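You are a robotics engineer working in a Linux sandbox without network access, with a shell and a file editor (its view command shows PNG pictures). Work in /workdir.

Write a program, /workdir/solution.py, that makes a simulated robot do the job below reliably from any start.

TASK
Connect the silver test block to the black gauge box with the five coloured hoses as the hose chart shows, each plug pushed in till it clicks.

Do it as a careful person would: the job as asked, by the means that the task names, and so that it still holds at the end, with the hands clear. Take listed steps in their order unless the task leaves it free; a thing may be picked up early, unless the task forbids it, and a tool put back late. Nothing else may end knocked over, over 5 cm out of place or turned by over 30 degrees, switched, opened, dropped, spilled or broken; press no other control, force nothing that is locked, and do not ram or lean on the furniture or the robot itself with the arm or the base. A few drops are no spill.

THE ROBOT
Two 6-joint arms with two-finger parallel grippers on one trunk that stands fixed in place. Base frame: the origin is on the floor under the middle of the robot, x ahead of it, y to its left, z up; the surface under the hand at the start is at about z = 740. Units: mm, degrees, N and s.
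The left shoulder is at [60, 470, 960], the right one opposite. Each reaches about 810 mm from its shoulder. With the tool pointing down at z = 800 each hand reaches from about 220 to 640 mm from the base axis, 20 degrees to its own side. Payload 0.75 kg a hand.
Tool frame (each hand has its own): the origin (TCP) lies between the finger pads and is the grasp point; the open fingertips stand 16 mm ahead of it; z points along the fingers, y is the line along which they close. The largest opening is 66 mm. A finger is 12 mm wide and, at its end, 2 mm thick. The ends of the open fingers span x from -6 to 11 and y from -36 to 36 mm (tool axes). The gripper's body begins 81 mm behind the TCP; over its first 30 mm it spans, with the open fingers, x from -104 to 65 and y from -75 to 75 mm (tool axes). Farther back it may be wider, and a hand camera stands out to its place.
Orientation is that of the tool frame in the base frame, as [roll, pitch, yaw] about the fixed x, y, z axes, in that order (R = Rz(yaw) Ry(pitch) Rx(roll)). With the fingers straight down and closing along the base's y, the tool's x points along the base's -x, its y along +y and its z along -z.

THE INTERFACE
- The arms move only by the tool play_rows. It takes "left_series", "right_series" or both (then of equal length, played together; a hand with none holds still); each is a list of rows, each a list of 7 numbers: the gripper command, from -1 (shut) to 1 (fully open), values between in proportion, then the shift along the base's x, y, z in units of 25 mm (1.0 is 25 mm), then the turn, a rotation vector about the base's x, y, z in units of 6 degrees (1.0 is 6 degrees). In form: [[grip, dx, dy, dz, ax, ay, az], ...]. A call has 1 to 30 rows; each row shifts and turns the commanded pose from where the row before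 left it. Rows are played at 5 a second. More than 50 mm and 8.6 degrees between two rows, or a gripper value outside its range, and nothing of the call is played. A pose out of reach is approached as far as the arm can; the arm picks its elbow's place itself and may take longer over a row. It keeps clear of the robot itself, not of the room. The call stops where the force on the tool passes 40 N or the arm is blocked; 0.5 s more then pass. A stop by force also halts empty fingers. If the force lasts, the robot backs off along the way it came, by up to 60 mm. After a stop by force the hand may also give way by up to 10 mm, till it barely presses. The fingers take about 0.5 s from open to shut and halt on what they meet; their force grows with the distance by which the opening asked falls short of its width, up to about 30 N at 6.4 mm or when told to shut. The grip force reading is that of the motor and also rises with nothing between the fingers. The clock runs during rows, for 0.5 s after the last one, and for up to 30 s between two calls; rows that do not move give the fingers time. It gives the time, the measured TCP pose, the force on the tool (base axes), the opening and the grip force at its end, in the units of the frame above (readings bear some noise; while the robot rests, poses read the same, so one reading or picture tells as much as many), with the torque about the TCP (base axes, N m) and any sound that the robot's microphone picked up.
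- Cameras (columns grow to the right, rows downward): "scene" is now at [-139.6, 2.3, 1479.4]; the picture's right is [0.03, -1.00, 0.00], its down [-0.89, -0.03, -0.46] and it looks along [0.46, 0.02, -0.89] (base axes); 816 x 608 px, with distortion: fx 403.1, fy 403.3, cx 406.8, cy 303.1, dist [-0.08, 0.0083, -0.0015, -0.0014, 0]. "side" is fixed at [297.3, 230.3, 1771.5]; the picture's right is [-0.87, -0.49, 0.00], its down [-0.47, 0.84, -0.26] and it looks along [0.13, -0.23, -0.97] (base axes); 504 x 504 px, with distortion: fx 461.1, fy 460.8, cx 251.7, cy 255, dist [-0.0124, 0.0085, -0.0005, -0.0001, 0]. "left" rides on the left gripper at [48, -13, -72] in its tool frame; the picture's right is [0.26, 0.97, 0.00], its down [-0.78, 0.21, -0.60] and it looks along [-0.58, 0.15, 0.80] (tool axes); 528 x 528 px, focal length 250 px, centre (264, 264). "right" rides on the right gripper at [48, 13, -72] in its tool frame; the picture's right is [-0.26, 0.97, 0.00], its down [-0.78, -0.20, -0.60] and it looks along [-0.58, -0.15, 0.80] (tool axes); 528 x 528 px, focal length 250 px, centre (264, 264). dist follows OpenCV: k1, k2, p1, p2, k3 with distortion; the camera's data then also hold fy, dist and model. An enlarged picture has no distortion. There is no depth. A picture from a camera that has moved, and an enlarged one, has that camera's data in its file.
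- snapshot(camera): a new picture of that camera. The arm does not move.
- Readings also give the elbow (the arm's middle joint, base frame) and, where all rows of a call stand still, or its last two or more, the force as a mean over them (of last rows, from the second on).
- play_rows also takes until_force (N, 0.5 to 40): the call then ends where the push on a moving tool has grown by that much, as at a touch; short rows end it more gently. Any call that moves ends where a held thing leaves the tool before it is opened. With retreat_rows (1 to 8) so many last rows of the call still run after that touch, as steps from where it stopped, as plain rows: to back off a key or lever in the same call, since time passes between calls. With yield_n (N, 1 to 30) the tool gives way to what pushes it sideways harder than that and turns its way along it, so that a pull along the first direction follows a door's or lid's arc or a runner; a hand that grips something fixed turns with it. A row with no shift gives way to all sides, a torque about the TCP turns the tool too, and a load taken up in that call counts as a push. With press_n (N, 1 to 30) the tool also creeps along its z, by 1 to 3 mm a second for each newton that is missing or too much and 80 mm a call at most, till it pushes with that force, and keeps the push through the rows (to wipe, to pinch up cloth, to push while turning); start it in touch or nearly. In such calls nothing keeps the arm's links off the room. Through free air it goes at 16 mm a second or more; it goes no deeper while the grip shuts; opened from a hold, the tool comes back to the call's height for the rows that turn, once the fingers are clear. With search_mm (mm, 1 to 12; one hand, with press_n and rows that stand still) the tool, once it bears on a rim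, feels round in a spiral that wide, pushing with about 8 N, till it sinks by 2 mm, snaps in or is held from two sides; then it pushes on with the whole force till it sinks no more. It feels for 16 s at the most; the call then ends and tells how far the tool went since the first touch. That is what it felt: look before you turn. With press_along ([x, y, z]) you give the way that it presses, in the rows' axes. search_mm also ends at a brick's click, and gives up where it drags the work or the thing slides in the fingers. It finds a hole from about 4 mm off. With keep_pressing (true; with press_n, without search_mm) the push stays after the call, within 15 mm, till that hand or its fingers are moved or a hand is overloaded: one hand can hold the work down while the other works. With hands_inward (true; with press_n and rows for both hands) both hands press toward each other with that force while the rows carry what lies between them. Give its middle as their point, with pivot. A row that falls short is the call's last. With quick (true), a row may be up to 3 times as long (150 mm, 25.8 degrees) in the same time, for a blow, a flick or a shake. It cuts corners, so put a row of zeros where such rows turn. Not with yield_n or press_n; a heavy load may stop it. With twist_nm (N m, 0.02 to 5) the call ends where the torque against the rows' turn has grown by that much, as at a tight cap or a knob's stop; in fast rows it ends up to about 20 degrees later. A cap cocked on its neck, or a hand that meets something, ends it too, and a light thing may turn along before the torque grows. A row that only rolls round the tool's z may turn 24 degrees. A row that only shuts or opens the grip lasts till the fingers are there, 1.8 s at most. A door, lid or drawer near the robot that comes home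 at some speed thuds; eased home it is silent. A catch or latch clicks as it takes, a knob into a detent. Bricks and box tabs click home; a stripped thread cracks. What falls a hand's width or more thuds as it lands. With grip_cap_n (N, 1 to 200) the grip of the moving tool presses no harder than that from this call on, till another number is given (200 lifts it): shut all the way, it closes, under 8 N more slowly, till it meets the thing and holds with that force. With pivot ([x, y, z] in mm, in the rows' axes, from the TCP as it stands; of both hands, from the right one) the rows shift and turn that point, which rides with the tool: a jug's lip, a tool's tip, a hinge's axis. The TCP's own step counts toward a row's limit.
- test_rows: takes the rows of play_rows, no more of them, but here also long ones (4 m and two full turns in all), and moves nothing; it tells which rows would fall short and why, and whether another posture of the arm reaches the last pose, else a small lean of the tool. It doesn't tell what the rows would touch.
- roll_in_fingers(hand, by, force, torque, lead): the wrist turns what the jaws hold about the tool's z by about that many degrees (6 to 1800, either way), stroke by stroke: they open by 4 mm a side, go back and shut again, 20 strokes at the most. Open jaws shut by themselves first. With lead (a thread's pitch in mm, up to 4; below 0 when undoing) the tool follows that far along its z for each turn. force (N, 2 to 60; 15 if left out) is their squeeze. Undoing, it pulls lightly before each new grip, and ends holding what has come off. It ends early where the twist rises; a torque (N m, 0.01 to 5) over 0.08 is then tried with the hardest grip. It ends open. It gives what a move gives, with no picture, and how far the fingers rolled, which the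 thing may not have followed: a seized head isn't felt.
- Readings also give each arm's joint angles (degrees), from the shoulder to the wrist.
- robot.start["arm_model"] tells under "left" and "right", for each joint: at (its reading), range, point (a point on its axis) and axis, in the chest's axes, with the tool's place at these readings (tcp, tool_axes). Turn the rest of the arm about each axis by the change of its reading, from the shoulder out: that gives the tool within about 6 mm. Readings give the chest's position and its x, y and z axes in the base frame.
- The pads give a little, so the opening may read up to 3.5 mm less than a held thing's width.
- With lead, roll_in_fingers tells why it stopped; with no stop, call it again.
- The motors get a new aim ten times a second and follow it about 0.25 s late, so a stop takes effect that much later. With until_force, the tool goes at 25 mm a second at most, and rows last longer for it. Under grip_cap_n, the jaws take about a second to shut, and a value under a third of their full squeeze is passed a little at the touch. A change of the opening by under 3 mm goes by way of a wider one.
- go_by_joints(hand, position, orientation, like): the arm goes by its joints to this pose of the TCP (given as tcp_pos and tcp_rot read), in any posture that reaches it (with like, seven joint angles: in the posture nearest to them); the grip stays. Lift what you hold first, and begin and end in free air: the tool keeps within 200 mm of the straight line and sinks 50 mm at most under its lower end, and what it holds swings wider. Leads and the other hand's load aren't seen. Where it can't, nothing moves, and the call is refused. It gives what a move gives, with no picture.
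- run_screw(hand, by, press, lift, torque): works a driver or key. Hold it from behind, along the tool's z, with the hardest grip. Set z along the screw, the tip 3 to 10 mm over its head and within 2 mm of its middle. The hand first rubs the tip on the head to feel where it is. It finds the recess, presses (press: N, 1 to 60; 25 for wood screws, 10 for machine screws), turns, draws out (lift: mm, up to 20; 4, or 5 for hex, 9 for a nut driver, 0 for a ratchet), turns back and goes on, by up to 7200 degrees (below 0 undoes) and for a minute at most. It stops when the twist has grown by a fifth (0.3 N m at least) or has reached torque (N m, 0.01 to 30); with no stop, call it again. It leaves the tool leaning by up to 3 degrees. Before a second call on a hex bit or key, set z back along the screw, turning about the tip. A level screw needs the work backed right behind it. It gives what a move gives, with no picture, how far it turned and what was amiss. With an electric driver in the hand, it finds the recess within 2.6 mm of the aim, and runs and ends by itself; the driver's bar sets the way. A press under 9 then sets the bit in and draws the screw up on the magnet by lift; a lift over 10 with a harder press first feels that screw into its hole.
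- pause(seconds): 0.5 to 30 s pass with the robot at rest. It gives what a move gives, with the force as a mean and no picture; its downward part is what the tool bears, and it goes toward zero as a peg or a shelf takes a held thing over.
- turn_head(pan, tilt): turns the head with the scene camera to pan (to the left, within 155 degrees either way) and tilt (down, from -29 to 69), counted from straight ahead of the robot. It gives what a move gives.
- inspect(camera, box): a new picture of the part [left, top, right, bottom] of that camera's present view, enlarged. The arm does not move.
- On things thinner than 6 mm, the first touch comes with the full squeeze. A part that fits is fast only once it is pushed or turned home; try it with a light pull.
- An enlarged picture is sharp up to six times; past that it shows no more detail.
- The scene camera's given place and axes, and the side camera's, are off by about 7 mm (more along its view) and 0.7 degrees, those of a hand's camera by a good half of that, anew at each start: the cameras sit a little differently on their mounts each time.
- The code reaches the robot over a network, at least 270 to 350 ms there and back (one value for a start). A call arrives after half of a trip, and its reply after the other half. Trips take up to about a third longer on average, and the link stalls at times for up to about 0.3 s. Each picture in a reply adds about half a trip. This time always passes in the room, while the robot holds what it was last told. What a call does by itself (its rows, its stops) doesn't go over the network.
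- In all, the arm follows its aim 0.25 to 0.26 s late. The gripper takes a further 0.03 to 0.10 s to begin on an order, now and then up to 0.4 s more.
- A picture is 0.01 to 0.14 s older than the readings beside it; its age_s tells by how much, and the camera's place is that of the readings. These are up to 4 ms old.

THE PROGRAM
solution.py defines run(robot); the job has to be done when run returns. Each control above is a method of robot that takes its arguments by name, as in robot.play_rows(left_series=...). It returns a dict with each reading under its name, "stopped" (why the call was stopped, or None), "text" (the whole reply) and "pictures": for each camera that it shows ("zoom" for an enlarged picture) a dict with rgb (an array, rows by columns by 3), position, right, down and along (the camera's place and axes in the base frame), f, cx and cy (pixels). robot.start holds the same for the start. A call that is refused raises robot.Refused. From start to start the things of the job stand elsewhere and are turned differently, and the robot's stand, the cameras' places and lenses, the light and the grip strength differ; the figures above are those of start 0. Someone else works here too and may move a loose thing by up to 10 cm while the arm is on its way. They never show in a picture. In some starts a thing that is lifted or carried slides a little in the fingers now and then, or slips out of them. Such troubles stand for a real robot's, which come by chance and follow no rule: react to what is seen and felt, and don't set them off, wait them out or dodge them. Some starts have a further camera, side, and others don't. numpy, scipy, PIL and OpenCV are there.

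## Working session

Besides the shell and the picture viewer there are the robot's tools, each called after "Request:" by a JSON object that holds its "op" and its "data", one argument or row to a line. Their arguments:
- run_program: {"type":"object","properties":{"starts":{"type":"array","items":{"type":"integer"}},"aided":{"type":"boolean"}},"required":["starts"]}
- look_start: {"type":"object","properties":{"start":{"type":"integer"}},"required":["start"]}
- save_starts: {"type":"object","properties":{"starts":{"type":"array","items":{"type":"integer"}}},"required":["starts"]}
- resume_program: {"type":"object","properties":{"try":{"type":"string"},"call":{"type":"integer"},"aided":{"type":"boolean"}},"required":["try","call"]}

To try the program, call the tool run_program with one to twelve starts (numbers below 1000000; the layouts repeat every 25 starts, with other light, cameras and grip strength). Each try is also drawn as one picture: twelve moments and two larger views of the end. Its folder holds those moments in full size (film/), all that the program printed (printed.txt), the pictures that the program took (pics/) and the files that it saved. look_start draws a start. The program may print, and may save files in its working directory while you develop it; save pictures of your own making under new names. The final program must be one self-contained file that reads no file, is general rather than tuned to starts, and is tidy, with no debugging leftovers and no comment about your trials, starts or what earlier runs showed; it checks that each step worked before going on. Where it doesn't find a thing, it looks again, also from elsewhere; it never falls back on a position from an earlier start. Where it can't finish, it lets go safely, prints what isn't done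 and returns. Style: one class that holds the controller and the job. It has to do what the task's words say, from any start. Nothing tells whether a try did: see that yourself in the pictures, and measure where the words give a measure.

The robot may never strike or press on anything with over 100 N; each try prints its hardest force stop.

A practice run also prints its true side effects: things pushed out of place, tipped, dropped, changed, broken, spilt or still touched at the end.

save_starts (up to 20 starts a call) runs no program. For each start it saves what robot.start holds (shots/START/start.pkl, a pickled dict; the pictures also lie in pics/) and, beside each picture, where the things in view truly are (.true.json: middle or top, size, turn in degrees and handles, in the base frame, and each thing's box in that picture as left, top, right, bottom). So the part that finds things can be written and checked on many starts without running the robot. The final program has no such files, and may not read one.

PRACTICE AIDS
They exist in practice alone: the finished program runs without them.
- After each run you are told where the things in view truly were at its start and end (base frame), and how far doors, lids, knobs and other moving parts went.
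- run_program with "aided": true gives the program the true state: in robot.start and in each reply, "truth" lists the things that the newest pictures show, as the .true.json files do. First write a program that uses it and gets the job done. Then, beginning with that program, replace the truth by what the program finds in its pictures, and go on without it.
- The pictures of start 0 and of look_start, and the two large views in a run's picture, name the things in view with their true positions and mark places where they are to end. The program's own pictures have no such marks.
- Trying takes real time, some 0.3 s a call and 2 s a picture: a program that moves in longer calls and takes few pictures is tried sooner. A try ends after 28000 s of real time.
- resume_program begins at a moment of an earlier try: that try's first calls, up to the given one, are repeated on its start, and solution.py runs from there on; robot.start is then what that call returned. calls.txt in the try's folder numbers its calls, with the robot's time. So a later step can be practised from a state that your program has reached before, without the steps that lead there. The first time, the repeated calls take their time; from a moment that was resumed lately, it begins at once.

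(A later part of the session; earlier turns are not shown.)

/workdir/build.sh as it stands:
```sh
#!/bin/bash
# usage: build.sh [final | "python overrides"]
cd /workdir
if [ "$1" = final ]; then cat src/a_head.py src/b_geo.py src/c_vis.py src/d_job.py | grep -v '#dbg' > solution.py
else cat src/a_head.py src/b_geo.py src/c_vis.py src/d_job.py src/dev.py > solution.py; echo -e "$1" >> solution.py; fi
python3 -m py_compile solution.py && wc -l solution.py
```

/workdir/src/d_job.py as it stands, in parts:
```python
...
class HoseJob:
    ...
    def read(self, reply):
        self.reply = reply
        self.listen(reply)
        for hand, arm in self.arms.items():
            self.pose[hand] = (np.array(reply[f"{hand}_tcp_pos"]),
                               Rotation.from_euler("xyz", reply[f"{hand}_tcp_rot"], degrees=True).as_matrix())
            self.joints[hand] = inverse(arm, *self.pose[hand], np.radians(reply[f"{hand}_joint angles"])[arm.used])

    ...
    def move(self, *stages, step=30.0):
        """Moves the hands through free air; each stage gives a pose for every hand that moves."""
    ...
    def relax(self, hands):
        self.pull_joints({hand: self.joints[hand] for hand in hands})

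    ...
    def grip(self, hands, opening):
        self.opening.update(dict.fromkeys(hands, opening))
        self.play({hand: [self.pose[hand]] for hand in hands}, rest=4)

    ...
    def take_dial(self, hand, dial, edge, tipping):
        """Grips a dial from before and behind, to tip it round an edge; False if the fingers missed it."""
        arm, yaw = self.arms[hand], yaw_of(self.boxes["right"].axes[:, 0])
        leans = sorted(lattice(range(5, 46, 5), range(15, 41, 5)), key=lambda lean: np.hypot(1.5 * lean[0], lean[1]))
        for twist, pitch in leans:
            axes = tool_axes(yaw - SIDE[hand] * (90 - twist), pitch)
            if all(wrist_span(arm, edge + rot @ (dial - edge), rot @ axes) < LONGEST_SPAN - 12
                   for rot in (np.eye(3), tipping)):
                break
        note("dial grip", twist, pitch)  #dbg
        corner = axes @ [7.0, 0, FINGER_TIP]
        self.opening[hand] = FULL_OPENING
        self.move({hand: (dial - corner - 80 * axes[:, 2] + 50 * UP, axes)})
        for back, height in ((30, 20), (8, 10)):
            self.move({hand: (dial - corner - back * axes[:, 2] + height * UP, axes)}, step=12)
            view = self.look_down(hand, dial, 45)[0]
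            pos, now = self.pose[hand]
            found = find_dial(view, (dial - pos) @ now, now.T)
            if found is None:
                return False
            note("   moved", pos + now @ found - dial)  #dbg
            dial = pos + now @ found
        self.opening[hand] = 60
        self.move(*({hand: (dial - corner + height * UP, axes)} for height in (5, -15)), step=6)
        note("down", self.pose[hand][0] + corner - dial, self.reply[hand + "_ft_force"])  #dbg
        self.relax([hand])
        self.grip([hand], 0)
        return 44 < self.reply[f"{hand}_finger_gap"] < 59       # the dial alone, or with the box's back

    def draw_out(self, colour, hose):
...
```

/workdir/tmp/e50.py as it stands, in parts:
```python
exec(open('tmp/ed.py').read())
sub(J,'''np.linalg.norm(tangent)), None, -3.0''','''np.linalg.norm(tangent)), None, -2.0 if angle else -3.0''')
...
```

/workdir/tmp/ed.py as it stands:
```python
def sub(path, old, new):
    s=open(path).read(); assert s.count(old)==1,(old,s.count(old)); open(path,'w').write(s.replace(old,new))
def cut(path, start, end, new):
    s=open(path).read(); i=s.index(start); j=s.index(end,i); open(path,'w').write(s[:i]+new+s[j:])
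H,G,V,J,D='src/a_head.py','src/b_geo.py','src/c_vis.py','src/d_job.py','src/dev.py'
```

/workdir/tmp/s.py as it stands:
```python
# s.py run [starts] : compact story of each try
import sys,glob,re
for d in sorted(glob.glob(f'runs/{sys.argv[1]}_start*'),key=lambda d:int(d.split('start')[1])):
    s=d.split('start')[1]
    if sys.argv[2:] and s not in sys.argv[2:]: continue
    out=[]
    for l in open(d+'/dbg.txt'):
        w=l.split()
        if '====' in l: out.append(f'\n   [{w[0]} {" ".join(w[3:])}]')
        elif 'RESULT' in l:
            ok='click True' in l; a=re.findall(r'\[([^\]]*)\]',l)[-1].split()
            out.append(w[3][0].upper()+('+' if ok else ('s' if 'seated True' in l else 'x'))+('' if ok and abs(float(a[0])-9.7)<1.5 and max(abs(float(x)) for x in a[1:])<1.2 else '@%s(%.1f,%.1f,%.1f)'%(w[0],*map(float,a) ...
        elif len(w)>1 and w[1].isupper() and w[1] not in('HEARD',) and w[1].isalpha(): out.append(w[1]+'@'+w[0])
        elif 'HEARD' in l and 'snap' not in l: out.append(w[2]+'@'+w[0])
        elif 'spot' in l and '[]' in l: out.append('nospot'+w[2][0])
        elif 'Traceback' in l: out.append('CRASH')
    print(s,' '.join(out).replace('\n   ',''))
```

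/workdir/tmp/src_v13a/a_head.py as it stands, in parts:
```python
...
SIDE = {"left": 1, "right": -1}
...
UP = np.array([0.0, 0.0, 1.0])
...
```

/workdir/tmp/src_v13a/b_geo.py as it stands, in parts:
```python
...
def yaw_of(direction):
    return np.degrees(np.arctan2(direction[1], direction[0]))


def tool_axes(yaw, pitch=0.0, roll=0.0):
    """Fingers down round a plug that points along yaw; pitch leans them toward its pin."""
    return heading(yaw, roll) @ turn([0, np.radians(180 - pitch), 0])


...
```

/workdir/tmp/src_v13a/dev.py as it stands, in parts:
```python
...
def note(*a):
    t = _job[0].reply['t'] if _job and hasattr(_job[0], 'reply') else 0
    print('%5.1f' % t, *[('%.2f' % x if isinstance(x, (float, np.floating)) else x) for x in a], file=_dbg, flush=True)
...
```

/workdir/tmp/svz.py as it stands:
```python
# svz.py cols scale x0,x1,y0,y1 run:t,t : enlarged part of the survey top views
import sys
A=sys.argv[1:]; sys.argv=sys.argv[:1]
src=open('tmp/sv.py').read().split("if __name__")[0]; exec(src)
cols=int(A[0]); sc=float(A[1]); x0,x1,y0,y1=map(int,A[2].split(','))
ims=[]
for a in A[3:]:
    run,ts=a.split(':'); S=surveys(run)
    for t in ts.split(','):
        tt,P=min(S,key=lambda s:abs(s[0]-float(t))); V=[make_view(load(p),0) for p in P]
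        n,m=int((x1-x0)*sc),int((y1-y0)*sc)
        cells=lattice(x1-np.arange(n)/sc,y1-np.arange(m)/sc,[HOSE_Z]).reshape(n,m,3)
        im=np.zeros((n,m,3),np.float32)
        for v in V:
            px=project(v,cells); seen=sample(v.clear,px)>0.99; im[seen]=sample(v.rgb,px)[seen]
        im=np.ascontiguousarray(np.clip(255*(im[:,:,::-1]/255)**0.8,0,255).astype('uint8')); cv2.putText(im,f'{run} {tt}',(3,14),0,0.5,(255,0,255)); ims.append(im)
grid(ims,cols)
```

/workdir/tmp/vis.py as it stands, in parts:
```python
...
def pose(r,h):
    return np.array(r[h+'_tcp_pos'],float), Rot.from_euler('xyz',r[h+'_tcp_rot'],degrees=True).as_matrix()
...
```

```bash
cd /workdir; python3 tmp/s.py 050 | sed 's/([^)]*)//g' | cut -c1-300; for n in 19 44 69 94 119 144 104 108; do r=050_start$n; echo == $r; grep 'swing\|STOP\|dial grip' runs/$r/dbg.txt | awk '/swing/{gsub(/[\[\],]/," "); printf "%s°/%s/z%s/g%s ", int($4), $6, $12, int($13); next} {print ""; print substr($0,1,70)}' | cut -c1-420; echo; done
```

```text
19 PEEK@26.6 [32.4 yellow] MISSED@58.3 PEEK@71.4 [77.1 yellow] LAY@157.8 PEEK@180.1 FREED@185.9
44 PEEK@26.8 [32.7 yellow] LAY@116.0 PEEK@138.3 FREED@144.0
69 PEEK@26.3 [32.0 yellow] EMPTY@51.0 MISSED@55.5 PEEK@68.2 [73.8 yellow] LAY@153.4 PEEK@174.9 FREED@180.5
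94 PEEK@27.3 [33.4 yellow] MISSED@62.7 PEEK@76.1 [82.0 yellow] LAY@166.6 PEEK@189.3 FREED@195.1
104 PEEK@28.2 [34.1 yellow] CROWDED@38.2 LAY@130.3 FREED@153.8
108 PEEK@26.0 [31.8 yellow] LAY@125.3 FREED@148.2
119 PEEK@25.7 [31.2 yellow] MISSED@55.8 PEEK@68.6 [74.0 yellow] LAY@156.5 PEEK@177.7 FREED@183.0
144 PEEK@27.2 [32.9 yellow] MISSED@59.0 PEEK@72.2 [77.9 yellow] STOPPED@129.2 PEEK@161.2 [166.9 yellow] LAY@250.4 PEEK@271.9 FREED@277.7
== 050_start19

 98.6 dial grip 10.00 35.00
0°/-2.00/z7.8/g46 1°/-1.80/z13.1/g46 3°/-0.28/z7.6/g46 5°/-0.13/z4.3/g46 9°/-0.80/z4.6/g46 13°/-1.40/z7.5/g46 14°/-3.00/z8.7/g46 11°/-3.00/z-2.3/g46 9°/-3.00/z-0.2/g46 6°/-3.00/z2.1/g46 4°/-3.00/z1.5/g46 1°/-3.00/z2.0/g46 

== 050_start44

 54.6 dial grip 10.00 35.00
0°/-2.00/z5.0/g46 1°/-2.50/z16.2/g46 3°/-0.20/z7.4/g46 6°/-0.10/z4.7/g46 9°/-0.68/z4.5/g46 13°/-1.30/z5.2/g46 13°/-3.00/z5.8/g46 12°/-3.00/z-0.4/g46 10°/-3.00/z-1.9/g46 8°/-3.00/z-0.5/g46 6°/-3.00/z1.2/g46 3°/-3.00/z2.4/g46 1°/-3.00/z1.9/g46 

== 050_start69

 92.2 dial grip 15.00 35.00
0°/-2.00/z6.6/g46 1°/-2.10/z13.6/g46 2°/-0.45/z8.5/g46 4°/-0.08/z6.7/g46 6°/-0.15/z4.9/g46 11°/-0.68/z2.0/g46 14°/-1.93/z5.1/g46 15°/-3.00/z6.7/g46 14°/-3.00/z-0.6/g46 13°/-3.00/z-0.3/g46 11°/-3.00/z0.3/g46 9°/-3.00/z0.7/g46 6°/-3.00/z3.2/g46 2°/-3.00/z4.5/g46 

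== 050_start94

104.1 dial grip 15.00 35.00
0°/-2.00/z4.6/g46 1°/-2.60/z13.1/g46 2°/-1.08/z8.5/g46 4°/-0.70/z4.3/g46 8°/-1.38/z4.6/g46 11°/-1.98/z4.9/g46 14°/-2.50/z4.1/g46 15°/-3.00/z5.3/g46 13°/-3.00/z-2.4/g46 12°/-3.00/z-2.0/g46 10°/-3.00/z-0.3/g46 7°/-3.00/z-0.4/g46 4°/-3.00/z1.2/g46 1°/-3.00/z0.6/g46 

== 050_start119

 94.5 dial grip 10.00 35.00
0°/-2.00/z3.7/g47 1°/-2.83/z15.9/g47 2°/-0.60/z7.7/g47 5°/-0.43/z4.1/g46 8°/-1.15/z4.0/g46 12°/-1.90/z5.1/g46 16°/-2.38/z4.6/g46 16°/-3.00/z4.7/g46 15°/-3.00/z-1.2/g46 13°/-3.00/z0.2/g46 12°/-3.00/z0.5/g46 9°/-3.00/z1.6/g46 7°/-3.00/z1.8/g46 3°/-3.00/z4.2/g46 1°/-3.00/z3.0/g46 

== 050_start144

100.0 dial grip 5.00 40.00
0°/-2.00/z6.4/g56 0°/-2.15/z17.2/g56 1°/0.00/z7.8/g56 
129.2 STOPPED stopped in row 3 (right hand): the held thing left the t

185.8 dial grip 10.00 35.00
0°/-2.00/z2.0/g56 0°/-3.00/z19.1/g47 2°/0.00/z-5.1/g46 5°/-3.00/z9.2/g46 9°/-2.45/z9.7/g46 12°/-1.78/z6.8/g46 15°/-1.83/z3.1/g46 15°/-3.00/z4.8/g46 14°/-3.00/z-0.9/g46 13°/-3.00/z0.9/g46 11°/-3.00/z-0.5/g46 9°/-3.00/z1.5/g46 6°/-3.00/z1.5/g46 3°/-3.00/z3.4/g46 1°/-3.00/z4.4/g46 

== 050_start104

 59.7 dial grip 15.00 40.00
0°/-2.00/z8.9/g46 1°/-1.52/z-4.0/g46 3°/-3.00/z-3.8/g46 6°/-3.00/z-2.7/g46 9°/-3.00/z-3.9/g46 13°/-3.00/z-2.7/g46 17°/-3.00/z-1.7/g46 21°/-3.00/z0.5/g46 21°/-3.00/z-1.2/g46 19°/-3.00/z17.3/g46 16°/-3.00/z11.1/g46 13°/-3.00/z10.7/g46 9°/-3.00/z7.9/g46 4°/-3.00/z4.4/g46 2°/-3.00/z7.1/g46 

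== 050_start108

 49.7 dial grip 5.00 30.00
0°/-2.00/z2.4/g47 1°/-3.00/z-0.3/g47 3°/-3.00/z-1.6/g47 6°/-3.00/z-2.7/g47 8°/-3.00/z-2.7/g47 12°/-3.00/z-2.2/g47 16°/-3.00/z-0.1/g47 21°/-3.00/z2.2/g47 25°/-3.00/z3.4/g47 29°/-3.00/z5.5/g47 29°/-3.00/z3.3/g47 27°/-3.00/z13.3/g47 24°/-3.00/z8.8/g47 20°/-3.00/z7.0/g47 17°/-3.00/z8.0/g47 13°/-3.00/z5.6/g47 9°/-3.00/z3.7/g47 6°/-3.00/z2.9/g47 1°/-3.00/z2.3/g47 
```

```bash
cd /workdir; cat > tmp/e51.py <<'E'
exec(open('tmp/ed.py').read())
sub(J,'''        self.opening[hand] = 60
        self.move(*({hand: (dial - corner + height * UP, axes)} for height in (5, -15)), step=6)
        note("down", self.pose[hand][0] + corner - dial, self.reply[hand + "_ft_force"])  #dbg
        self.relax([hand])
        self.grip([hand], 0)
        return 44 < self.reply[f"{hand}_finger_gap"] < 59       # the dial alone, or with the box's back
''','''        for nearer in (0, 3, 6):        # in case the rear finger goes down behind the box
            self.grip([hand], 60)
            self.move(*({hand: (dial - corner + box.axes @ [-nearer, 0, height], axes)} for height in (5, -15)), step=6)
            note("down", self.pose[hand][0] + corner - dial, self.reply[hand + "_ft_force"])  #dbg
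            self.relax([hand])
            self.grip([hand], 0)
            if self.reply[f"{hand}_finger_gap"] < 50:
                break
        return 44 < self.reply[f"{hand}_finger_gap"] < 50
''')
sub(J,'''        arm, yaw = self.arms[hand], yaw_of(self.boxes["right"].axes[:, 0])
''','''        arm, box = self.arms[hand], self.boxes["right"]
''')
sub(J,'''tool_axes(yaw - SIDE[hand] * (90 - twist), pitch)''','''tool_axes(yaw_of(box.axes[:, 0]) - SIDE[hand] * (90 - twist), pitch)''')
E
python3 tmp/e51.py && ./build.sh "ROUNDS=20"; rm -rf tmp/src_v13b; cp -r src tmp/src_v13b
```

```text
1843 solution.py
```

Request:
{"op": "run_program", "data": {
  "starts": [128,153,178,160,144,169,162,154,157,161,168,172],
  "aided": true
}}

```text
start 128: the program ran to its end; ended at 996 s after 697 calls; force stops 0; side effects: none; picture: runs/051_start128/film.png
truly, at the start (base frame, mm): blue test hose middle [380.0, 94.0, 743.0]; blue test plug middle [381.0, 368.0, 749.0], turned 1.0 degrees; blue test plug middle [380.0, -180.0, 749.0], turned 2.0 degrees; green test hose middle [241.0, -16.0, 743.0]; green test plug middle [245.0, 258.0, 749.0], turned 170.0 degrees; green test plug middle [237.0, -290.0, 749.0], turned 0.0 degrees; red test hose middle [350.0, 21.0, 743.0]; red test plug middle [344.0, 295.0, 749.0], turned 5.0 degrees; red test plug middle [355.0, -252.0, 749.0], turned 2.0 degrees; yellow test hose middle [413.0, 56.0, 743.0]; yellow test plug middle [413.0, 330.0, 749.0], turned 1.0 degrees; yellow test plug middle [413.0, -219.0, 749.0], turned 3.0 degrees; white test hose middle [301.0, 71.0, 743.0]; white test plug middle [312.0, 345.0, 749.0], turned 168.0 degrees; white test plug middle [289.0, -203.0, 749.0],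 turned -2.0 degrees; black gauge box middle [510.0, -90.0, 776.0], turned -98.0 degrees
truly, at the end (base frame, mm): blue test hose middle [325.0, 46.0, 744.0]; blue test plug middle [389.0, 307.0, 747.0], turned 161.0 degrees; blue test plug middle [375.0, -204.0, 747.0], turned 40.0 degrees; green test hose middle [327.0, 89.0, 760.0]; green test plug middle [433.0, 273.0, 776.0], turned 48.0 degrees; green test plug middle [453.0, -82.0, 775.0], turned -176.0 degrees; red test hose middle [315.0, 103.0, 755.0]; red test plug middle [438.0, 224.0, 776.0], turned -53.0 degrees; red test plug middle [461.0, -28.0, 776.0], turned -102.0 degrees; yellow test hose middle [328.0, -6.0, 754.0]; yellow test plug middle [443.0, 174.0, 776.0], turned -45.0 degrees; yellow test plug middle [438.0, -191.0, 776.0], turned 127.0 degrees; white test hose middle [314.0, -8.0, 756.0]; white test plug middle [448.0, 124.0, 776.0], turned -41.0 degrees; white test plug middle [446.0, -138.0, 776.0], turned 114.0 degrees; blue check valve middle [310.0, -441.0, 755.0], turned 130.0 degrees
Not connected: blue hose at the test block, blue hose at the gauge box

start 153: the program ran to its end; ended at 639 s after 436 calls; force stops 0; side effects: none; picture: runs/051_start153/film.png
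truly, at the start (base frame, mm): blue test hose middle [380.0, 94.0, 743.0]; blue test plug middle [381.0, 368.0, 749.0], turned 1.0 degrees; blue test plug middle [380.0, -180.0, 749.0], turned 2.0 degrees; green test hose middle [241.0, -16.0, 743.0]; green test plug middle [245.0, 258.0, 749.0], turned 170.0 degrees; green test plug middle [237.0, -290.0, 749.0], turned 0.0 degrees; red test hose middle [350.0, 22.0, 743.0]; red test plug middle [344.0, 296.0, 749.0], turned 5.0 degrees; red test plug middle [355.0, -252.0, 749.0], turned 2.0 degrees; yellow test hose middle [413.0, 56.0, 743.0]; yellow test plug middle [413.0, 330.0, 749.0], turned 1.0 degrees; yellow test plug middle [413.0, -218.0, 749.0], turned 3.0 degrees; white test hose middle [301.0, 71.0, 743.0]; white test plug middle [312.0, 345.0, 749.0], turned 168.0 degrees; white test plug middle [289.0, -203.0, 749.0], turned -1.0 degrees; black gauge box middle [510.0, -90.0, 776.0], turned -98.0 degrees
truly, at the end (base frame, mm): blue test hose middle [320.0, 175.0, 760.0]; blue test plug middle [428.0, 323.0, 776.0], turned -85.0 degrees; blue test plug middle [468.0, 26.0, 776.0], turned -97.0 degrees; green test hose middle [326.0, 92.0, 762.0]; green test plug middle [433.0, 273.0, 776.0], turned 96.0 degrees; green test plug middle [453.0, -83.0, 776.0], turned -145.0 degrees; red test hose middle [315.0, 98.0, 756.0]; red test plug middle [438.0, 224.0, 776.0], turned -14.0 degrees; red test plug middle [461.0, -28.0, 776.0], turned -102.0 degrees; yellow test hose middle [328.0, -8.0, 754.0]; yellow test plug middle [443.0, 174.0, 776.0], turned 71.0 degrees; yellow test plug middle [439.0, -192.0, 776.0], turned 174.0 degrees; white test hose middle [314.0, -6.0, 756.0]; white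 test plug middle [448.0, 124.0, 776.0], turned 68.0 degrees; white test plug middle [446.0, -138.0, 776.0], turned 130.0 degrees; blue check valve middle [310.0, -441.0, 755.0], turned 130.0 degrees
All five hoses are connected.

start 178: the program ran to its end; ended at 618 s after 440 calls; force stops 0; side effects: none; picture: runs/051_start178/film.png
truly, at the start (base frame, mm): blue test hose middle [380.0, 94.0, 743.0]; blue test plug middle [381.0, 368.0, 749.0], turned 1.0 degrees; blue test plug middle [380.0, -180.0, 749.0], turned 2.0 degrees; green test hose middle [241.0, -16.0, 743.0]; green test plug middle [245.0, 258.0, 749.0], turned 170.0 degrees; green test plug middle [237.0, -290.0, 749.0], turned 0.0 degrees; red test hose middle [350.0, 21.0, 743.0]; red test plug middle [344.0, 295.0, 749.0], turned 5.0 degrees; red test plug middle [355.0, -252.0, 749.0], turned 2.0 degrees; yellow test hose middle [413.0, 56.0, 743.0]; yellow test plug middle [413.0, 330.0, 749.0], turned 1.0 degrees; yellow test plug middle [413.0, -219.0, 749.0], turned 3.0 degrees; white test hose middle [301.0, 71.0, 743.0]; white test plug middle [312.0, 345.0, 749.0], turned 168.0 degrees; white test plug middle [289.0, -203.0, 749.0], turned -2.0 degrees; black gauge box middle [510.0, -90.0, 776.0], turned -98.0 degrees
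truly, at the end (base frame, mm): blue test hose middle [320.0, 174.0, 760.0]; blue test plug middle [427.0, 323.0, 776.0], turned 94.0 degrees; blue test plug middle [468.0, 26.0, 776.0], turned 91.0 degrees; green test hose middle [327.0, 91.0, 761.0]; green test plug middle [433.0, 273.0, 776.0], turned 98.0 degrees; green test plug middle [454.0, -83.0, 776.0], turned 152.0 degrees; red test hose middle [315.0, 97.0, 755.0]; red test plug middle [438.0, 224.0, 776.0], turned -36.0 degrees; red test plug middle [461.0, -28.0, 776.0], turned -102.0 degrees; yellow test hose middle [328.0, -9.0, 754.0]; yellow test plug middle [443.0, 174.0, 776.0], turned 81.0 degrees; yellow test plug middle [439.0, -192.0, 776.0], turned 107.0 degrees; white test hose middle [315.0, -7.0, 756.0]; white test plug middle [448.0, 124.0, 776.0], turned 46.0 degrees; white test plug middle [446.0, -138.0, 776.0], turned 136.0 degrees; blue check valve middle [310.0, -441.0, 755.0], turned 130.0 degrees
All five hoses are connected.

start 160: the program ran to its end; ended at 882 s after 607 calls; force stops 1, the hardest at 40 N; side effects: none; picture: runs/051_start160/film.png
truly, at the start (base frame, mm): blue test hose middle [370.0, 48.0, 743.0]; blue test plug middle [368.0, 322.0, 749.0], turned 10.0 degrees; blue test plug middle [370.0, -226.0, 749.0], turned 1.0 degrees; green test hose middle [245.0, -77.0, 745.0]; green test plug middle [282.0, 194.0, 747.0], turned 170.0 degrees; green test plug middle [249.0, -349.0, 747.0], turned 7.0 degrees; red test hose middle [350.0, -21.0, 743.0]; red test plug middle [339.0, 253.0, 749.0], turned 175.0 degrees; red test plug middle [364.0, -295.0, 749.0], turned 4.0 degrees; yellow test hose middle [419.0, 5.0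, 743.0]; yellow test plug middle [422.0, 279.0, 749.0], turned 0.0 degrees; yellow test plug middle [416.0, -269.0, 749.0], turned 5.0 degrees; white test hose middle [243.0, 14.0, 744.0]; white test plug middle [225.0, 279.0, 747.0], turned 167.0 degrees; white test plug middle [258.0, -251.0, 747.0], turned -15.0 degrees; black gauge box middle [526.0, -141.0, 776.0], turned -97.0 degrees
truly, at the end (base frame, mm): blue test hose middle [347.0, 142.0, 760.0]; blue test plug middle [461.0, 288.0, 776.0], turned 93.0 degrees; blue test plug middle [481.0, -23.0, 775.0], turned -105.0 degrees; green test hose middle [353.0, 59.0, 757.0]; green test plug middle [459.0, 238.0, 776.0], turned 87.0 degrees; green test plug middle [466.0, -132.0, 776.0], turned 98.0 degrees; red test hose middle [333.0, 63.0, 756.0]; red test plug middle [456.0, 188.0, 776.0], turned 62.0 degrees; red test plug middle [473.0, -78.0, 776.0], turned -165.0 degrees; yellow test hose middle [348.0, -51.0, 756.0]; yellow test plug middle [452.0, 138.0, 776.0], turned -90.0 degrees; yellow test plug middle [448.0, -240.0, 776.0], turned -103.0 degrees; white test hose middle [323.0, -42.0, 755.0]; white test plug middle [448.0, 88.0, 776.0], turned 76.0 degrees; white test plug middle [458.0, -186.0, 776.0], turned 83.0 degrees; red check valve middle [310.0, -434.0, 755.0], turned 170.0 degrees
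All five hoses are connected.

start 144: the program ran to its end; ended at 1362 s after 869 calls; force stops 2, the hardest at 40 N; side effects: none; picture: runs/051_start144/film.png
truly, at the start (base frame, mm): blue test hose middle [374.0, 78.0, 743.0]; blue test plug middle [378.0, 352.0, 749.0], turned 0.0 degrees; blue test plug middle [370.0, -196.0, 749.0], turned 1.0 degrees; green test hose middle [215.0, 97.0, 743.0]; green test plug middle [214.0, 371.0, 749.0], turned 171.0 degrees; green test plug middle [216.0, -177.0, 749.0], turned 1.0 degrees; red test hose middle [327.0, 54.0, 743.0]; red test plug middle [321.0, 328.0, 749.0], turned 6.0 degrees; red test plug middle [334.0, -220.0, 749.0], turned 2.0 degrees; yellow test hose middle [491.0, -64.0, 743.0]; yellow test plug middle [440.0, 205.0, 749.0], turned -170.0 degrees; yellow test plug middle [543.0, -333.0, 749.0], turned 11.0 degrees; white test hose middle [280.0, 23.0, 743.0]; white test plug middle [275.0, 297.0, 749.0], turned 172.0 degrees; white test plug middle [286.0, -251.0, 749.0], turned 2.0 degrees; silver test block middle [526.0, 225.0, 773.0], turned -95.0 degrees
truly, at the end (base frame, mm): blue test hose middle [339.0, 43.0, 746.0]; blue test plug middle [379.0, 311.0, 749.0], turned 175.0 degrees; blue test plug middle [386.0, -161.0, 750.0], turned 49.0 degrees; green test hose middle [365.0, 98.0, 763.0]; green test plug middle [479.0, 279.0, 776.0], turned 81.0 degrees; green test plug middle [468.0, -90.0, 776.0], turned 178.0 degrees; red test hose middle [342.0, 103.0, 754.0]; red test plug middle [475.0, 229.0, 776.0], turned 76.0 degrees; red test plug middle [468.0, -36.0, 776.0], turned -99.0 degrees; yellow test hose middle [367.0, -15.0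, 754.0]; yellow test plug middle [470.0, 179.0, 776.0], turned -92.0 degrees; yellow test plug middle [471.0, -200.0, 776.0], turned -108.0 degrees; white test hose middle [342.0, -22.0, 758.0]; white test plug middle [465.0, 130.0, 776.0], turned 43.0 degrees; white test plug middle [470.0, -145.0, 776.0], turned 131.0 degrees; blue check valve middle [310.0, -441.0, 755.0], turned 130.0 degrees
Not connected: blue hose at the test block, blue hose at the gauge box

start 169: the program ran to its end; ended at 916 s after 590 calls; force stops 1, the hardest at 40 N; side effects: none; picture: runs/051_start169/film.png
truly, at the start (base frame, mm): blue test hose middle [374.0, 78.0, 743.0]; blue test plug middle [378.0, 352.0, 749.0], turned 0.0 degrees; blue test plug middle [370.0, -196.0, 749.0], turned 1.0 degrees; green test hose middle [215.0, 97.0, 743.0]; green test plug middle [214.0, 371.0, 749.0], turned 171.0 degrees; green test plug middle [216.0, -177.0, 749.0], turned 1.0 degrees; red test hose middle [327.0, 54.0, 743.0]; red test plug middle [320.0, 328.0, 749.0], turned 6.0 degrees; red test plug middle [334.0, -220.0, 749.0], turned 2.0 degrees; yellow test hose middle [491.0, -64.0, 743.0]; yellow test plug middle [440.0, 205.0, 749.0], turned -170.0 degrees; yellow test plug middle [543.0, -333.0, 749.0], turned 11.0 degrees; white test hose middle [280.0, 23.0, 743.0]; white test plug middle [275.0, 297.0, 749.0], turned 172.0 degrees; white test plug middle [286.0, -251.0, 749.0], turned 2.0 degrees; black gauge box middle [524.0, -88.0, 778.0], turned -90.0 degrees
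truly, at the end (base frame, mm): blue test hose middle [350.0, 179.0, 757.0]; blue test plug middle [483.0, 329.0, 776.0], turned 84.0 degrees; blue test plug middle [466.0, 20.0, 776.0], turned -90.0 degrees; green test hose middle [366.0, 97.0, 763.0]; green test plug middle [479.0, 279.0, 776.0], turned 88.0 degrees; green test plug middle [469.0, -90.0, 776.0], turned 158.0 degrees; red test hose middle [342.0, 103.0, 753.0]; red test plug middle [475.0, 230.0, 776.0], turned 73.0 degrees; red test plug middle [468.0, -35.0, 776.0], turned -96.0 degrees; yellow test hose middle [365.0, -6.0, 759.0]; yellow test plug middle [470.0, 179.0, 776.0], turned -94.0 degrees; yellow test plug middle [471.0, -200.0, 776.0], turned -82.0 degrees; white test hose middle [346.0, -24.0, 754.0]; white test plug middle [465.0, 130.0, 776.0], turned 37.0 degrees; white test plug middle [470.0, -146.0, 776.0], turned -158.0 degrees; blue check valve middle [310.0, -441.0, 755.0], turned 130.0 degrees
All five hoses are connected.

start 162: the program ran to its end; ended at 631 s after 452 calls; force stops 0; side effects: none; picture: runs/051_start162/film.png
truly, at the start (base frame, mm): blue test hose middle [363.0, 116.0, 743.0]; blue test plug middle [365.0, 390.0, 749.0], turned 0.0 degrees; blue test plug middle [361.0, -158.0, 749.0], turned 1.0 degrees; green test hose middle [242.0, 124.0, 743.0]; green test plug middle [244.0, 398.0, 749.0], turned 150.0 degrees; green test plug middle [239.0, -150.0, 749.0], turned 0.0 degrees; red test hose middle [259.0, 20.0, 743.0]; red test plug middle [264.0, 294.0, 749.0], turned 3.0 degrees; red test plug middle [254.0, -254.0, 749.0], turned 0.0 degrees; yellow test hose middle [402.0, 92.0, 743.0]; yellow test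 plug middle [406.0, 366.0, 749.0], turned 0.0 degrees; yellow test plug middle [398.0, -182.0, 749.0], turned 5.0 degrees; white test hose middle [295.0, 121.0, 743.0]; white test plug middle [310.0, 395.0, 749.0], turned 147.0 degrees; white test plug middle [280.0, -152.0, 749.0], turned -2.0 degrees; black gauge box middle [525.0, -42.0, 776.0], turned -107.0 degrees
truly, at the end (base frame, mm): blue test hose middle [366.0, 235.0, 758.0]; blue test plug middle [487.0, 380.0, 776.0], turned 98.0 degrees; blue test plug middle [504.0, 80.0, 776.0], turned -107.0 degrees; green test hose middle [364.0, 160.0, 762.0]; green test plug middle [495.0, 330.0, 776.0], turned -81.0 degrees; green test plug middle [471.0, -25.0, 776.0], turned -106.0 degrees; red test hose middle [360.0, 167.0, 756.0]; red test plug middle [502.0, 281.0, 776.0], turned 85.0 degrees; red test plug middle [487.0, 27.0, 776.0], turned -108.0 degrees; yellow test hose middle [361.0, 66.0, 754.0]; yellow test plug middle [509.0, 232.0, 776.0], turned -65.0 degrees; yellow test plug middle [438.0, -130.0, 776.0], turned 94.0 degrees; white test hose middle [355.0, 73.0, 756.0]; white test plug middle [517.0, 182.0, 776.0], turned -48.0 degrees; white test plug middle [455.0, -78.0, 776.0], turned -127.0 degrees; blue check valve middle [310.0, -391.0, 755.0], turned 130.0 degrees
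All five hoses are connected.

start 154: the program ran to its end; ended at 966 s after 566 calls; force stops 0; side effects: th yellow hose a on the floor; th yellow hose b on the floor; picture: runs/051_start154/film.png
truly, at the start (base frame, mm): blue test hose middle [426.0, 91.0, 745.0]; blue test plug middle [413.0, 363.0, 747.0], turned 0.0 degrees; blue test plug middle [426.0, -182.0, 748.0], turned 176.0 degrees; green test hose middle [296.0, 62.0, 743.0]; green test plug middle [283.0, 336.0, 749.0], turned 173.0 degrees; green test plug middle [308.0, -212.0, 749.0], turned 3.0 degrees; red test hose middle [459.0, 108.0, 743.0]; red test plug middle [493.0, 376.0, 749.0], turned -175.0 degrees; red test plug middle [374.0, -152.0, 749.0], turned 158.0 degrees; yellow test hose middle [578.0, 41.0, 743.0]; yellow test plug middle [512.0, 307.0, 749.0], turned 14.0 degrees; yellow test plug middle [645.0, -225.0, 749.0], turned -166.0 degrees; white test hose middle [332.0, 133.0, 743.0]; white test plug middle [343.0, 407.0, 749.0], turned 168.0 degrees; white test plug middle [321.0, -141.0, 749.0], turned -1.0 degrees; black gauge box middle [551.0, -47.0, 778.0], turned -92.0 degrees
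truly, at the end (base frame, mm): blue test hose middle [408.0, 232.0, 755.0]; blue test plug middle [567.0, 365.0, 776.0], turned -86.0 degrees; blue test plug middle [495.0, 65.0, 776.0], turned -93.0 degrees; green test hose middle [420.0, 144.0, 760.0]; green test plug middle [569.0, 316.0, 776.0], turned -89.0 degrees; green test plug middle [492.0, -45.0, 776.0], turned -91.0 degrees; red test hose middle [412.0, 170.0, 755.0]; red test plug middle [571.0, 265.0, 776.0], turned 93.0 degrees; red test plug middle [494.0, 10.0, 776.0], turned -93.0 degrees; yellow test hose middle [253.0, 325.0, 6.0]; yellow test plug middle [275.0, 535.0, 7.0], turned 9.0 degrees; yellow test plug middle [96.0, 348.0, 7.0], turned 39.0 degrees; white test hose middle [405.0, 49.0, 757.0]; white test plug middle [574.0, 166.0, 776.0], turned -77.0 degrees; white test plug middle [490.0, -100.0, 776.0], turned -174.0 degrees; blue check valve middle [360.0, -391.0, 755.0], turned 130.0 degrees
Not connected: yellow hose at the test block, yellow hose at the gauge box

start 157: the program ran to its end; ended at 727 s after 487 calls; force stops 0; side effects: none; picture: runs/051_start157/film.png
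truly, at the start (base frame, mm): blue test hose middle [467.0, 29.0, 745.0]; blue test plug middle [418.0, 297.0, 747.0], turned 4.0 degrees; blue test plug middle [493.0, -238.0, 748.0], turned 172.0 degrees; green test hose middle [313.0, -75.0, 743.0]; green test plug middle [313.0, 198.0, 749.0], turned -179.0 degrees; green test plug middle [313.0, -349.0, 749.0], turned -1.0 degrees; red test hose middle [391.0, -6.0, 743.0]; red test plug middle [377.0, 268.0, 749.0], turned 7.0 degrees; red test plug middle [404.0, -280.0, 749.0], turned 4.0 degrees; yellow test hose middle [490.0, -46.0, 746.0]; yellow test plug middle [478.0, 225.0, 748.0], turned 179.0 degrees; yellow test plug middle [506.0, -318.0, 747.0], turned -3.0 degrees; white test hose middle [310.0, -31.0, 745.0]; white test plug middle [266.0, 237.0, 747.0], turned 0.0 degrees; white test plug middle [362.0, -298.0, 748.0], turned -178.0 degrees; silver test block middle [608.0, 184.0, 773.0], turned -81.0 degrees
truly, at the end (base frame, mm): blue test hose middle [426.0, 120.0, 757.0]; blue test plug middle [540.0, 274.0, 776.0], turned -79.0 degrees; blue test plug middle [554.0, -19.0, 776.0], turned -89.0 degrees; green test hose middle [437.0, 45.0, 763.0]; green test plug middle [548.0, 225.0, 776.0], turned -106.0 degrees; green test plug middle [558.0, -129.0, 776.0], turned -107.0 degrees; red test hose middle [423.0, 54.0, 756.0]; red test plug middle [556.0, 176.0, 776.0], turned 48.0 degrees; red test plug middle [556.0, -74.0, 776.0], turned -92.0 degrees; yellow test hose middle [451.0, -62.0, 753.0]; yellow test plug middle [564.0, 127.0, 776.0], turned 99.0 degrees; yellow test plug middle [560.0, -239.0, 776.0], turned 92.0 degrees; white test hose middle [433.0, -59.0,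 758.0]; white test plug middle [572.0, 77.0, 776.0], turned -81.0 degrees; white test plug middle [560.0, -184.0, 776.0], turned -89.0 degrees; blue check valve middle [360.0, -491.0, 755.0], turned 130.0 degrees
All five hoses are connected.

start 161: the program ran to its end; ended at 660 s after 421 calls; force stops 0; side effects: none; picture: runs/051_start161/film.png
truly, at the start (base frame, mm): blue test hose middle [351.0, 34.0, 745.0]; blue test plug middle [401.0, 302.0, 747.0], turned -2.0 degrees; blue test plug middle [283.0, -232.0, 748.0], turned 167.0 degrees; green test hose middle [268.0, 135.0, 743.0]; green test plug middle [263.0, 409.0, 749.0], turned 155.0 degrees; green test plug middle [273.0, -139.0, 749.0], turned 3.0 degrees; red test hose middle [399.0, 142.0, 745.0]; red test plug middle [415.0, 415.0, 747.0], turned -3.0 degrees; red test plug middle [382.0, -131.0, 748.0], turned -180.0 degrees; yellow test hose middle [449.0, 49.0, 743.0]; yellow test plug middle [485.0, 321.0, 749.0], turned -7.0 degrees; yellow test plug middle [413.0, -222.0, 749.0], turned -2.0 degrees; white test hose middle [329.0, 116.0, 744.0]; white test plug middle [346.0, 390.0, 749.0], turned -1.0 degrees; white test plug middle [311.0, -157.0, 749.0], turned -74.0 degrees; black gauge box middle [564.0, -30.0, 776.0], turned -99.0 degrees
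truly, at the end (base frame, mm): blue test hose middle [409.0, 247.0, 757.0]; blue test plug middle [542.0, 390.0, 776.0], turned -97.0 degrees; blue test plug middle [526.0, 87.0, 776.0], turned -99.0 degrees; green test hose middle [409.0, 172.0, 763.0]; green test plug middle [533.0, 341.0, 776.0], turned 84.0 degrees; green test plug middle [508.0, -21.0, 776.0], turned -99.0 degrees; red test hose middle [395.0, 179.0, 756.0]; red test plug middle [526.0, 291.0, 776.0], turned 86.0 degrees; red test plug middle [517.0, 33.0, 776.0], turned -100.0 degrees; yellow test hose middle [397.0, 69.0, 753.0]; yellow test plug middle [518.0, 242.0, 776.0], turned 64.0 degrees; yellow test plug middle [490.0, -129.0, 776.0], turned 153.0 degrees; white test hose middle [378.0, 77.0, 754.0]; white test plug middle [510.0, 193.0, 776.0], turned 82.0 degrees; white test plug middle [499.0, -75.0, 776.0], turned 81.0 degrees; blue check valve middle [360.0, -391.0, 755.0], turned 130.0 degrees
All five hoses are connected.

start 168: the program ran to its end; ended at 664 s after 423 calls; force stops 0; side effects: none; picture: runs/051_start168/film.png
truly, at the start (base frame, mm): blue test hose middle [420.0, -67.0, 743.0]; blue test plug middle [426.0, 207.0, 749.0], turned 0.0 degrees; blue test plug middle [415.0, -341.0, 749.0], turned 1.0 degrees; green test hose middle [282.0, -202.0, 744.0]; green test plug middle [280.0, 71.0, 747.0], turned -179.0 degrees; green test plug middle [292.0, -472.0, 748.0], turned 15.0 degrees; red test hose middle [376.0, -136.0, 743.0]; red test plug middle [392.0, 137.0, 749.0], turned 2.0 degrees; red test plug middle [361.0, -410.0, 749.0], turned -3.0 degrees; yellow test hose middle [485.0, -81.0, 743.0]; yellow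 test plug middle [497.0, 193.0, 749.0], turned -2.0 degrees; yellow test plug middle [473.0, -355.0, 749.0], turned 3.0 degrees; white test hose middle [315.0, -144.0, 746.0]; white test plug middle [343.0, 127.0, 747.0], turned -1.0 degrees; white test plug middle [264.0, -412.0, 751.0], turned 169.0 degrees; silver test block middle [642.0, 82.0, 773.0], turned -93.0 degrees
truly, at the end (base frame, mm): blue test hose middle [446.0, 59.0, 758.0]; blue test plug middle [595.0, 185.0, 776.0], turned -101.0 degrees; blue test plug middle [551.0, -106.0, 776.0], turned -99.0 degrees; green test hose middle [450.0, -24.0, 757.0]; green test plug middle [593.0, 135.0, 776.0], turned 86.0 degrees; green test plug middle [533.0, -214.0, 776.0], turned -142.0 degrees; red test hose middle [434.0, -16.0, 757.0]; red test plug middle [589.0, 85.0, 776.0], turned 87.0 degrees; red test plug middle [543.0, -160.0, 776.0], turned 79.0 degrees; yellow test hose middle [438.0, -127.0, 755.0]; yellow test plug middle [586.0, 35.0, 776.0], turned -90.0 degrees; yellow test plug middle [511.0, -322.0, 776.0], turned 79.0 degrees; white test hose middle [424.0, -118.0, 756.0]; white test plug middle [584.0, -15.0, 776.0], turned -78.0 degrees; white test plug middle [523.0, -269.0, 776.0], turned 80.0 degrees; blue check valve middle [360.0, -478.0, 755.0], turned 90.0 degrees
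All five hoses are connected.

start 172: the program ran to its end; ended at 666 s after 450 calls; force stops 0; side effects: none; picture: runs/051_start172/film.png
truly, at the start (base frame, mm): blue test hose middle [367.0, 42.0, 747.0]; blue test plug middle [374.0, 313.0, 747.0], turned 172.0 degrees; blue test plug middle [404.0, -227.0, 748.0], turned 9.0 degrees; green test hose middle [237.0, -115.0, 743.0]; green test plug middle [244.0, 159.0, 749.0], turned 169.0 degrees; green test plug middle [230.0, -389.0, 749.0], turned -1.0 degrees; red test hose middle [389.0, 13.0, 746.0]; red test plug middle [329.0, 277.0, 747.0], turned 3.0 degrees; red test plug middle [457.0, -250.0, 748.0], turned -173.0 degrees; yellow test hose middle [380.0, -16.0, 745.0]; yellow test plug middle [385.0, 258.0, 747.0], turned 0.0 degrees; yellow test plug middle [383.0, -290.0, 748.0], turned -176.0 degrees; white test hose middle [262.0, -5.0, 743.0]; white test plug middle [274.0, 268.0, 749.0], turned 168.0 degrees; white test plug middle [250.0, -279.0, 749.0], turned -2.0 degrees; silver test block middle [567.0, 175.0, 773.0], turned -103.0 degrees
truly, at the end (base frame, mm): blue test hose middle [400.0, 139.0, 754.0]; blue test plug middle [537.0, 283.0, 776.0], turned 78.0 degrees; blue test plug middle [503.0, -29.0, 776.0], turned 92.0 degrees; green test hose middle [410.0, 58.0, 765.0]; green test plug middle [526.0, 235.0, 776.0], turned 80.0 degrees; green test plug middle [502.0, -139.0, 776.0], turned -90.0 degrees; red test hose middle [383.0, 67.0, 755.0]; red test plug middle [515.0, 186.0, 776.0], turned -102.0 degrees; red test plug middle [502.0, -84.0, 776.0], turned -92.0 degrees; yellow test hose middle [402.0, -52.0, 758.0]; yellow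 test plug middle [505.0, 137.0, 776.0], turned -101.0 degrees; yellow test plug middle [500.0, -248.0, 776.0], turned -94.0 degrees; white test hose middle [372.0, -43.0, 756.0]; white test plug middle [494.0, 88.0, 776.0], turned 70.0 degrees; white test plug middle [502.0, -194.0, 776.0], turned -121.0 degrees; blue check valve middle [310.0, -491.0, 755.0], turned 130.0 degrees
All five hoses are connected.
```

```bash
cd /workdir; python3 tmp/s.py 051 | sed 's/([^)]*)//g; s/@[0-9.]*//g' | cut -c1-1300; grep -c STIFF runs/051_*/dbg.txt
```

```text
128 [20.0 yellow] L+ R+ [126.0 red] R+ L+ [238.7 white] L+ R+ [345.5 green] R+ L+ [458.1 blue] STIFF MISSED [481.6 blue] FETCH LAY [522.6 blue] STIFF MISSED [544.7 blue] FETCH LAY [588.3 blue] STIFF MISSED [611.4 blue] FETCH LAY [652.3 blue] FETCH LAY [695.4 blue] STIFF MISSED [717.1 blue] FETCH FUMBLED [751.2 blue] FETCH FUMBLED [786.2 blue] FETCH FUMBLED [820.7 blue] FETCH FUMBLED [855.4 blue] FETCH FUMBLED [889.8 blue] FETCH FUMBLED [924.6 blue] FETCH FUMBLED [960.4 blue] FETCH FUMBLED
144 PEEK [31.5 yellow] MISSED PEEK [78.3 yellow] STOPPED PEEK [177.6 yellow] STOPPED PEEK [277.8 yellow] LAY PEEK [389.0 yellow] R+ L+ PEEK [511.5 red] R+ L+ PEEK [631.4 white] L+ R+ PEEK [751.5 blue] STIFF MISSED PEEK [785.1 blue] FETCH FUMBLED PEEK [829.1 blue] FETCH LAY PEEK [882.3 green] MISSED PEEK [961.9 blue] STIFF MISSED PEEK [993.5 green] R+ L+ [1105.6 blue] FETCH LAY [1147.9 blue] STIFF MISSED [1171.8 blue] FETCH LAY [1211.9 blue] STIFF MISSED [1234.5 blue] FETCH LAY pop GONE [1274.9 white] R+ [1338.9 blue] STIFF MISSED
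153 [20.8 yellow] L+ R+ [128.6 red] R+ L+ [237.2 white] L+ R+ [347.1 green] R+ L+ [463.4 blue] STIFF MISSED [487.2 blue] FETCH LAY [528.0 blue] L+ R+
154 PEEK [32.5 yellow] CROWDED LAY [155.7 blue] thud, R+ L+ PEEK [281.1 yellow] PEEK [297.5 red] STIFF MISSED PEEK [331.2 red] FETCH LAY PEEK [380.9 white] CROWDED L+ R+ PEEK [511.3 yellow] PEEK [527.9 yellow] PEEK [544.6 yellow] PEEK [561.3 red] BADHOLD RINGED R+ BADHOLD NOSOCKET LAY PEEK [672.9 red] L+ PEEK [744.8 green] R+ L+ PEEK [864.3 yellow] PEEK [878.7 yellow] PEEK [892.9 yellow] PEEK [907.4 yellow] PEEK [922.0 yellow] PEEK [935.7 yellow] PEEK [949.2 yellow] PEEK [962.6 yellow]
157 UNTWIST LAY UNTWIST LAY UNTWIST LAY [128.2 blue] R+ L+ [236.7 yellow] R+ BADHOLD NOSOCKET LAY [330.1 yellow] L+ [398.9 red] L+ R+ [506.4 white] STEEP R+ L+ [614.2 green] R+ L+
160 PEEK [30.8 yellow] BADHOLD BADHOLD NOSOCKET R+ LAY PEEK [128.4 yellow] L+ PEEK [202.7 green] L+ R+ PEEK [321.7 red] L+ R+ [422.4 blue] STIFF MISSED [445.2 blue] FETCH LAY [484.4 blue] STIFF MISSED [508.4 white] R+ L+ [617.8 blue] FETCH LAY [659.9 blue] STIFF MISSED [681.8 blue] CROWDED STOPPED EMPTY STOPPED MISSED [736.5 blue] FETCH LAY [775.3 blue] L+ R+
161 UNTWIST LAY [60.2 yellow] L+ R+ [171.1 blue] R+ L+ [280.2 red] L+ R+ [396.3 white] thud STOPPED R+ [478.3 white] L+ [546.5 green] R+ L+
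162 [21.7 yellow] L+ R+ [128.5 white] L+ R+ [237.3 red] CROWDED R+ L+ [356.7 blue] R+ L+ [468.1 green] MISSED [515.4 green] R+ L+
168 CROWDED STEEP MISSED UNTWIST LAY [93.7 yellow] L+ R+ [203.5 white] L+ R+ [323.3 green] L+ R+ [439.4 red] L+ R+ [551.3 blue] L+ R+
169 PEEK [31.3 yellow] MISSED PEEK [77.2 yellow] STOPPED PEEK [169.1 yellow] LAY PEEK [278.6 red] R+ L+ PEEK [398.0 white] L+ R+ PEEK [517.3 blue] R+ L+ PEEK [630.8 yellow] RINGED L+ R+ PEEK [747.4 green] MISSED PEEK [806.7 green] R+ L+
172 UNTWIST LAY UNTWIST LAY [95.6 red] L+ R+ [208.4 yellow] R+ L+ [312.8 blue] R+ L+ [420.9 white] CROWDED SHORT L+ R+ [542.4 green] R+ L+
178 [20.1 yellow] L+ R+ [123.7 red] L+ R+ [231.0 white] L+ R+ [337.6 green] R+ L+ [451.6 blue] STIFF MISSED [473.3 blue] FETCH LAY [511.6 blue] L+ R+
runs/051_start128/dbg.txt:4
runs/051_start144/dbg.txt:5
runs/051_start153/dbg.txt:1
runs/051_start154/dbg.txt:1
runs/051_start157/dbg.txt:0
runs/051_start160/dbg.txt:3
runs/051_start161/dbg.txt:0
runs/051_start162/dbg.txt:0
runs/051_start168/dbg.txt:0
runs/051_start169/dbg.txt:0
runs/051_start172/dbg.txt:0
runs/051_start178/dbg.txt:1
```

```bash
cd /workdir; python3 tmp/svz.py 3 1.1 200,580,-400,130 051_start128:455,520,585,650,693,715 051_start144:750,880,1104,1146,1210,1273; for r in 128 144; do grep 'FETCH\|LAY\|STIFF\|FUMB' runs/051_start$r/dbg.txt | cut -c1-90 | head -24; done
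```

```text
468.9 STIFF right ['yellow']
481.6 FETCH right blue [ 384. -106.] 91.29 22.00
509.7 LAY right [ 324.15 -140.1   748.5 ] -80.00
532.8 STIFF right ['yellow']
544.7 FETCH right blue [326. -76.] 158.85 21.84
575.5 LAY right [302.42 -83.56 748.5 ] -80.00
598.6 STIFF right ['yellow']
611.4 FETCH right blue [313.6 -86. ] 165.47 9.22
640.1 LAY right [301.27 -67.05 748.5 ] -80.00
652.3 FETCH right blue [308.8  -6. ] 236.24 16.55
682.4 LAY right [298.98 -17.35 748.5 ] -80.00
704.7 STIFF right ['yellow']
717.1 FETCH right blue [308.  -6.] 240.08 12.53
743.0 FUMBLED
751.2 FETCH right blue [310. -18.] 226.23 9.49
777.9 FUMBLED
786.2 FETCH right blue [310. -18.] 226.92 8.06
812.4 FUMBLED
820.7 FETCH right blue [308. -10.] 235.38 10.77
847.2 FUMBLED
855.4 FETCH right blue [310. -18.] 204.49 8.06
881.6 FUMBLED
889.8 FETCH right blue [310. -28.] 197.52 8.06
916.3 FUMBLED
361.2 LAY left [410.  300.  748.5] 80.00
757.0 STIFF right ['yellow']
785.1 FETCH right blue [365.2 -64. ] 162.43 22.00
807.4 FUMBLED
829.1 FETCH right blue [365.2 -64. ] 162.43 22.00
856.2 LAY right [ 371.8  -100.04  748.5 ] -80.00
967.6 STIFF right ['yellow']
1105.6 FETCH right blue [362. -98.] 139.52 16.03
1134.8 LAY right [315.77 -62.6  748.5 ] -80.00
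1158.5 STIFF right ['yellow', 'white']
1171.8 FETCH right blue [ 344. -102.] 79.58 8.25
1199.1 LAY right [ 316.18 -161.63  748.5 ] -80.00
1222.4 STIFF right ['yellow']
1234.5 FETCH right blue [ 321.2 -132. ] 93.24 16.12
1262.7 LAY right [ 293.81 -128.18  748.5 ] -80.00
1349.3 STIFF right ['white']
```

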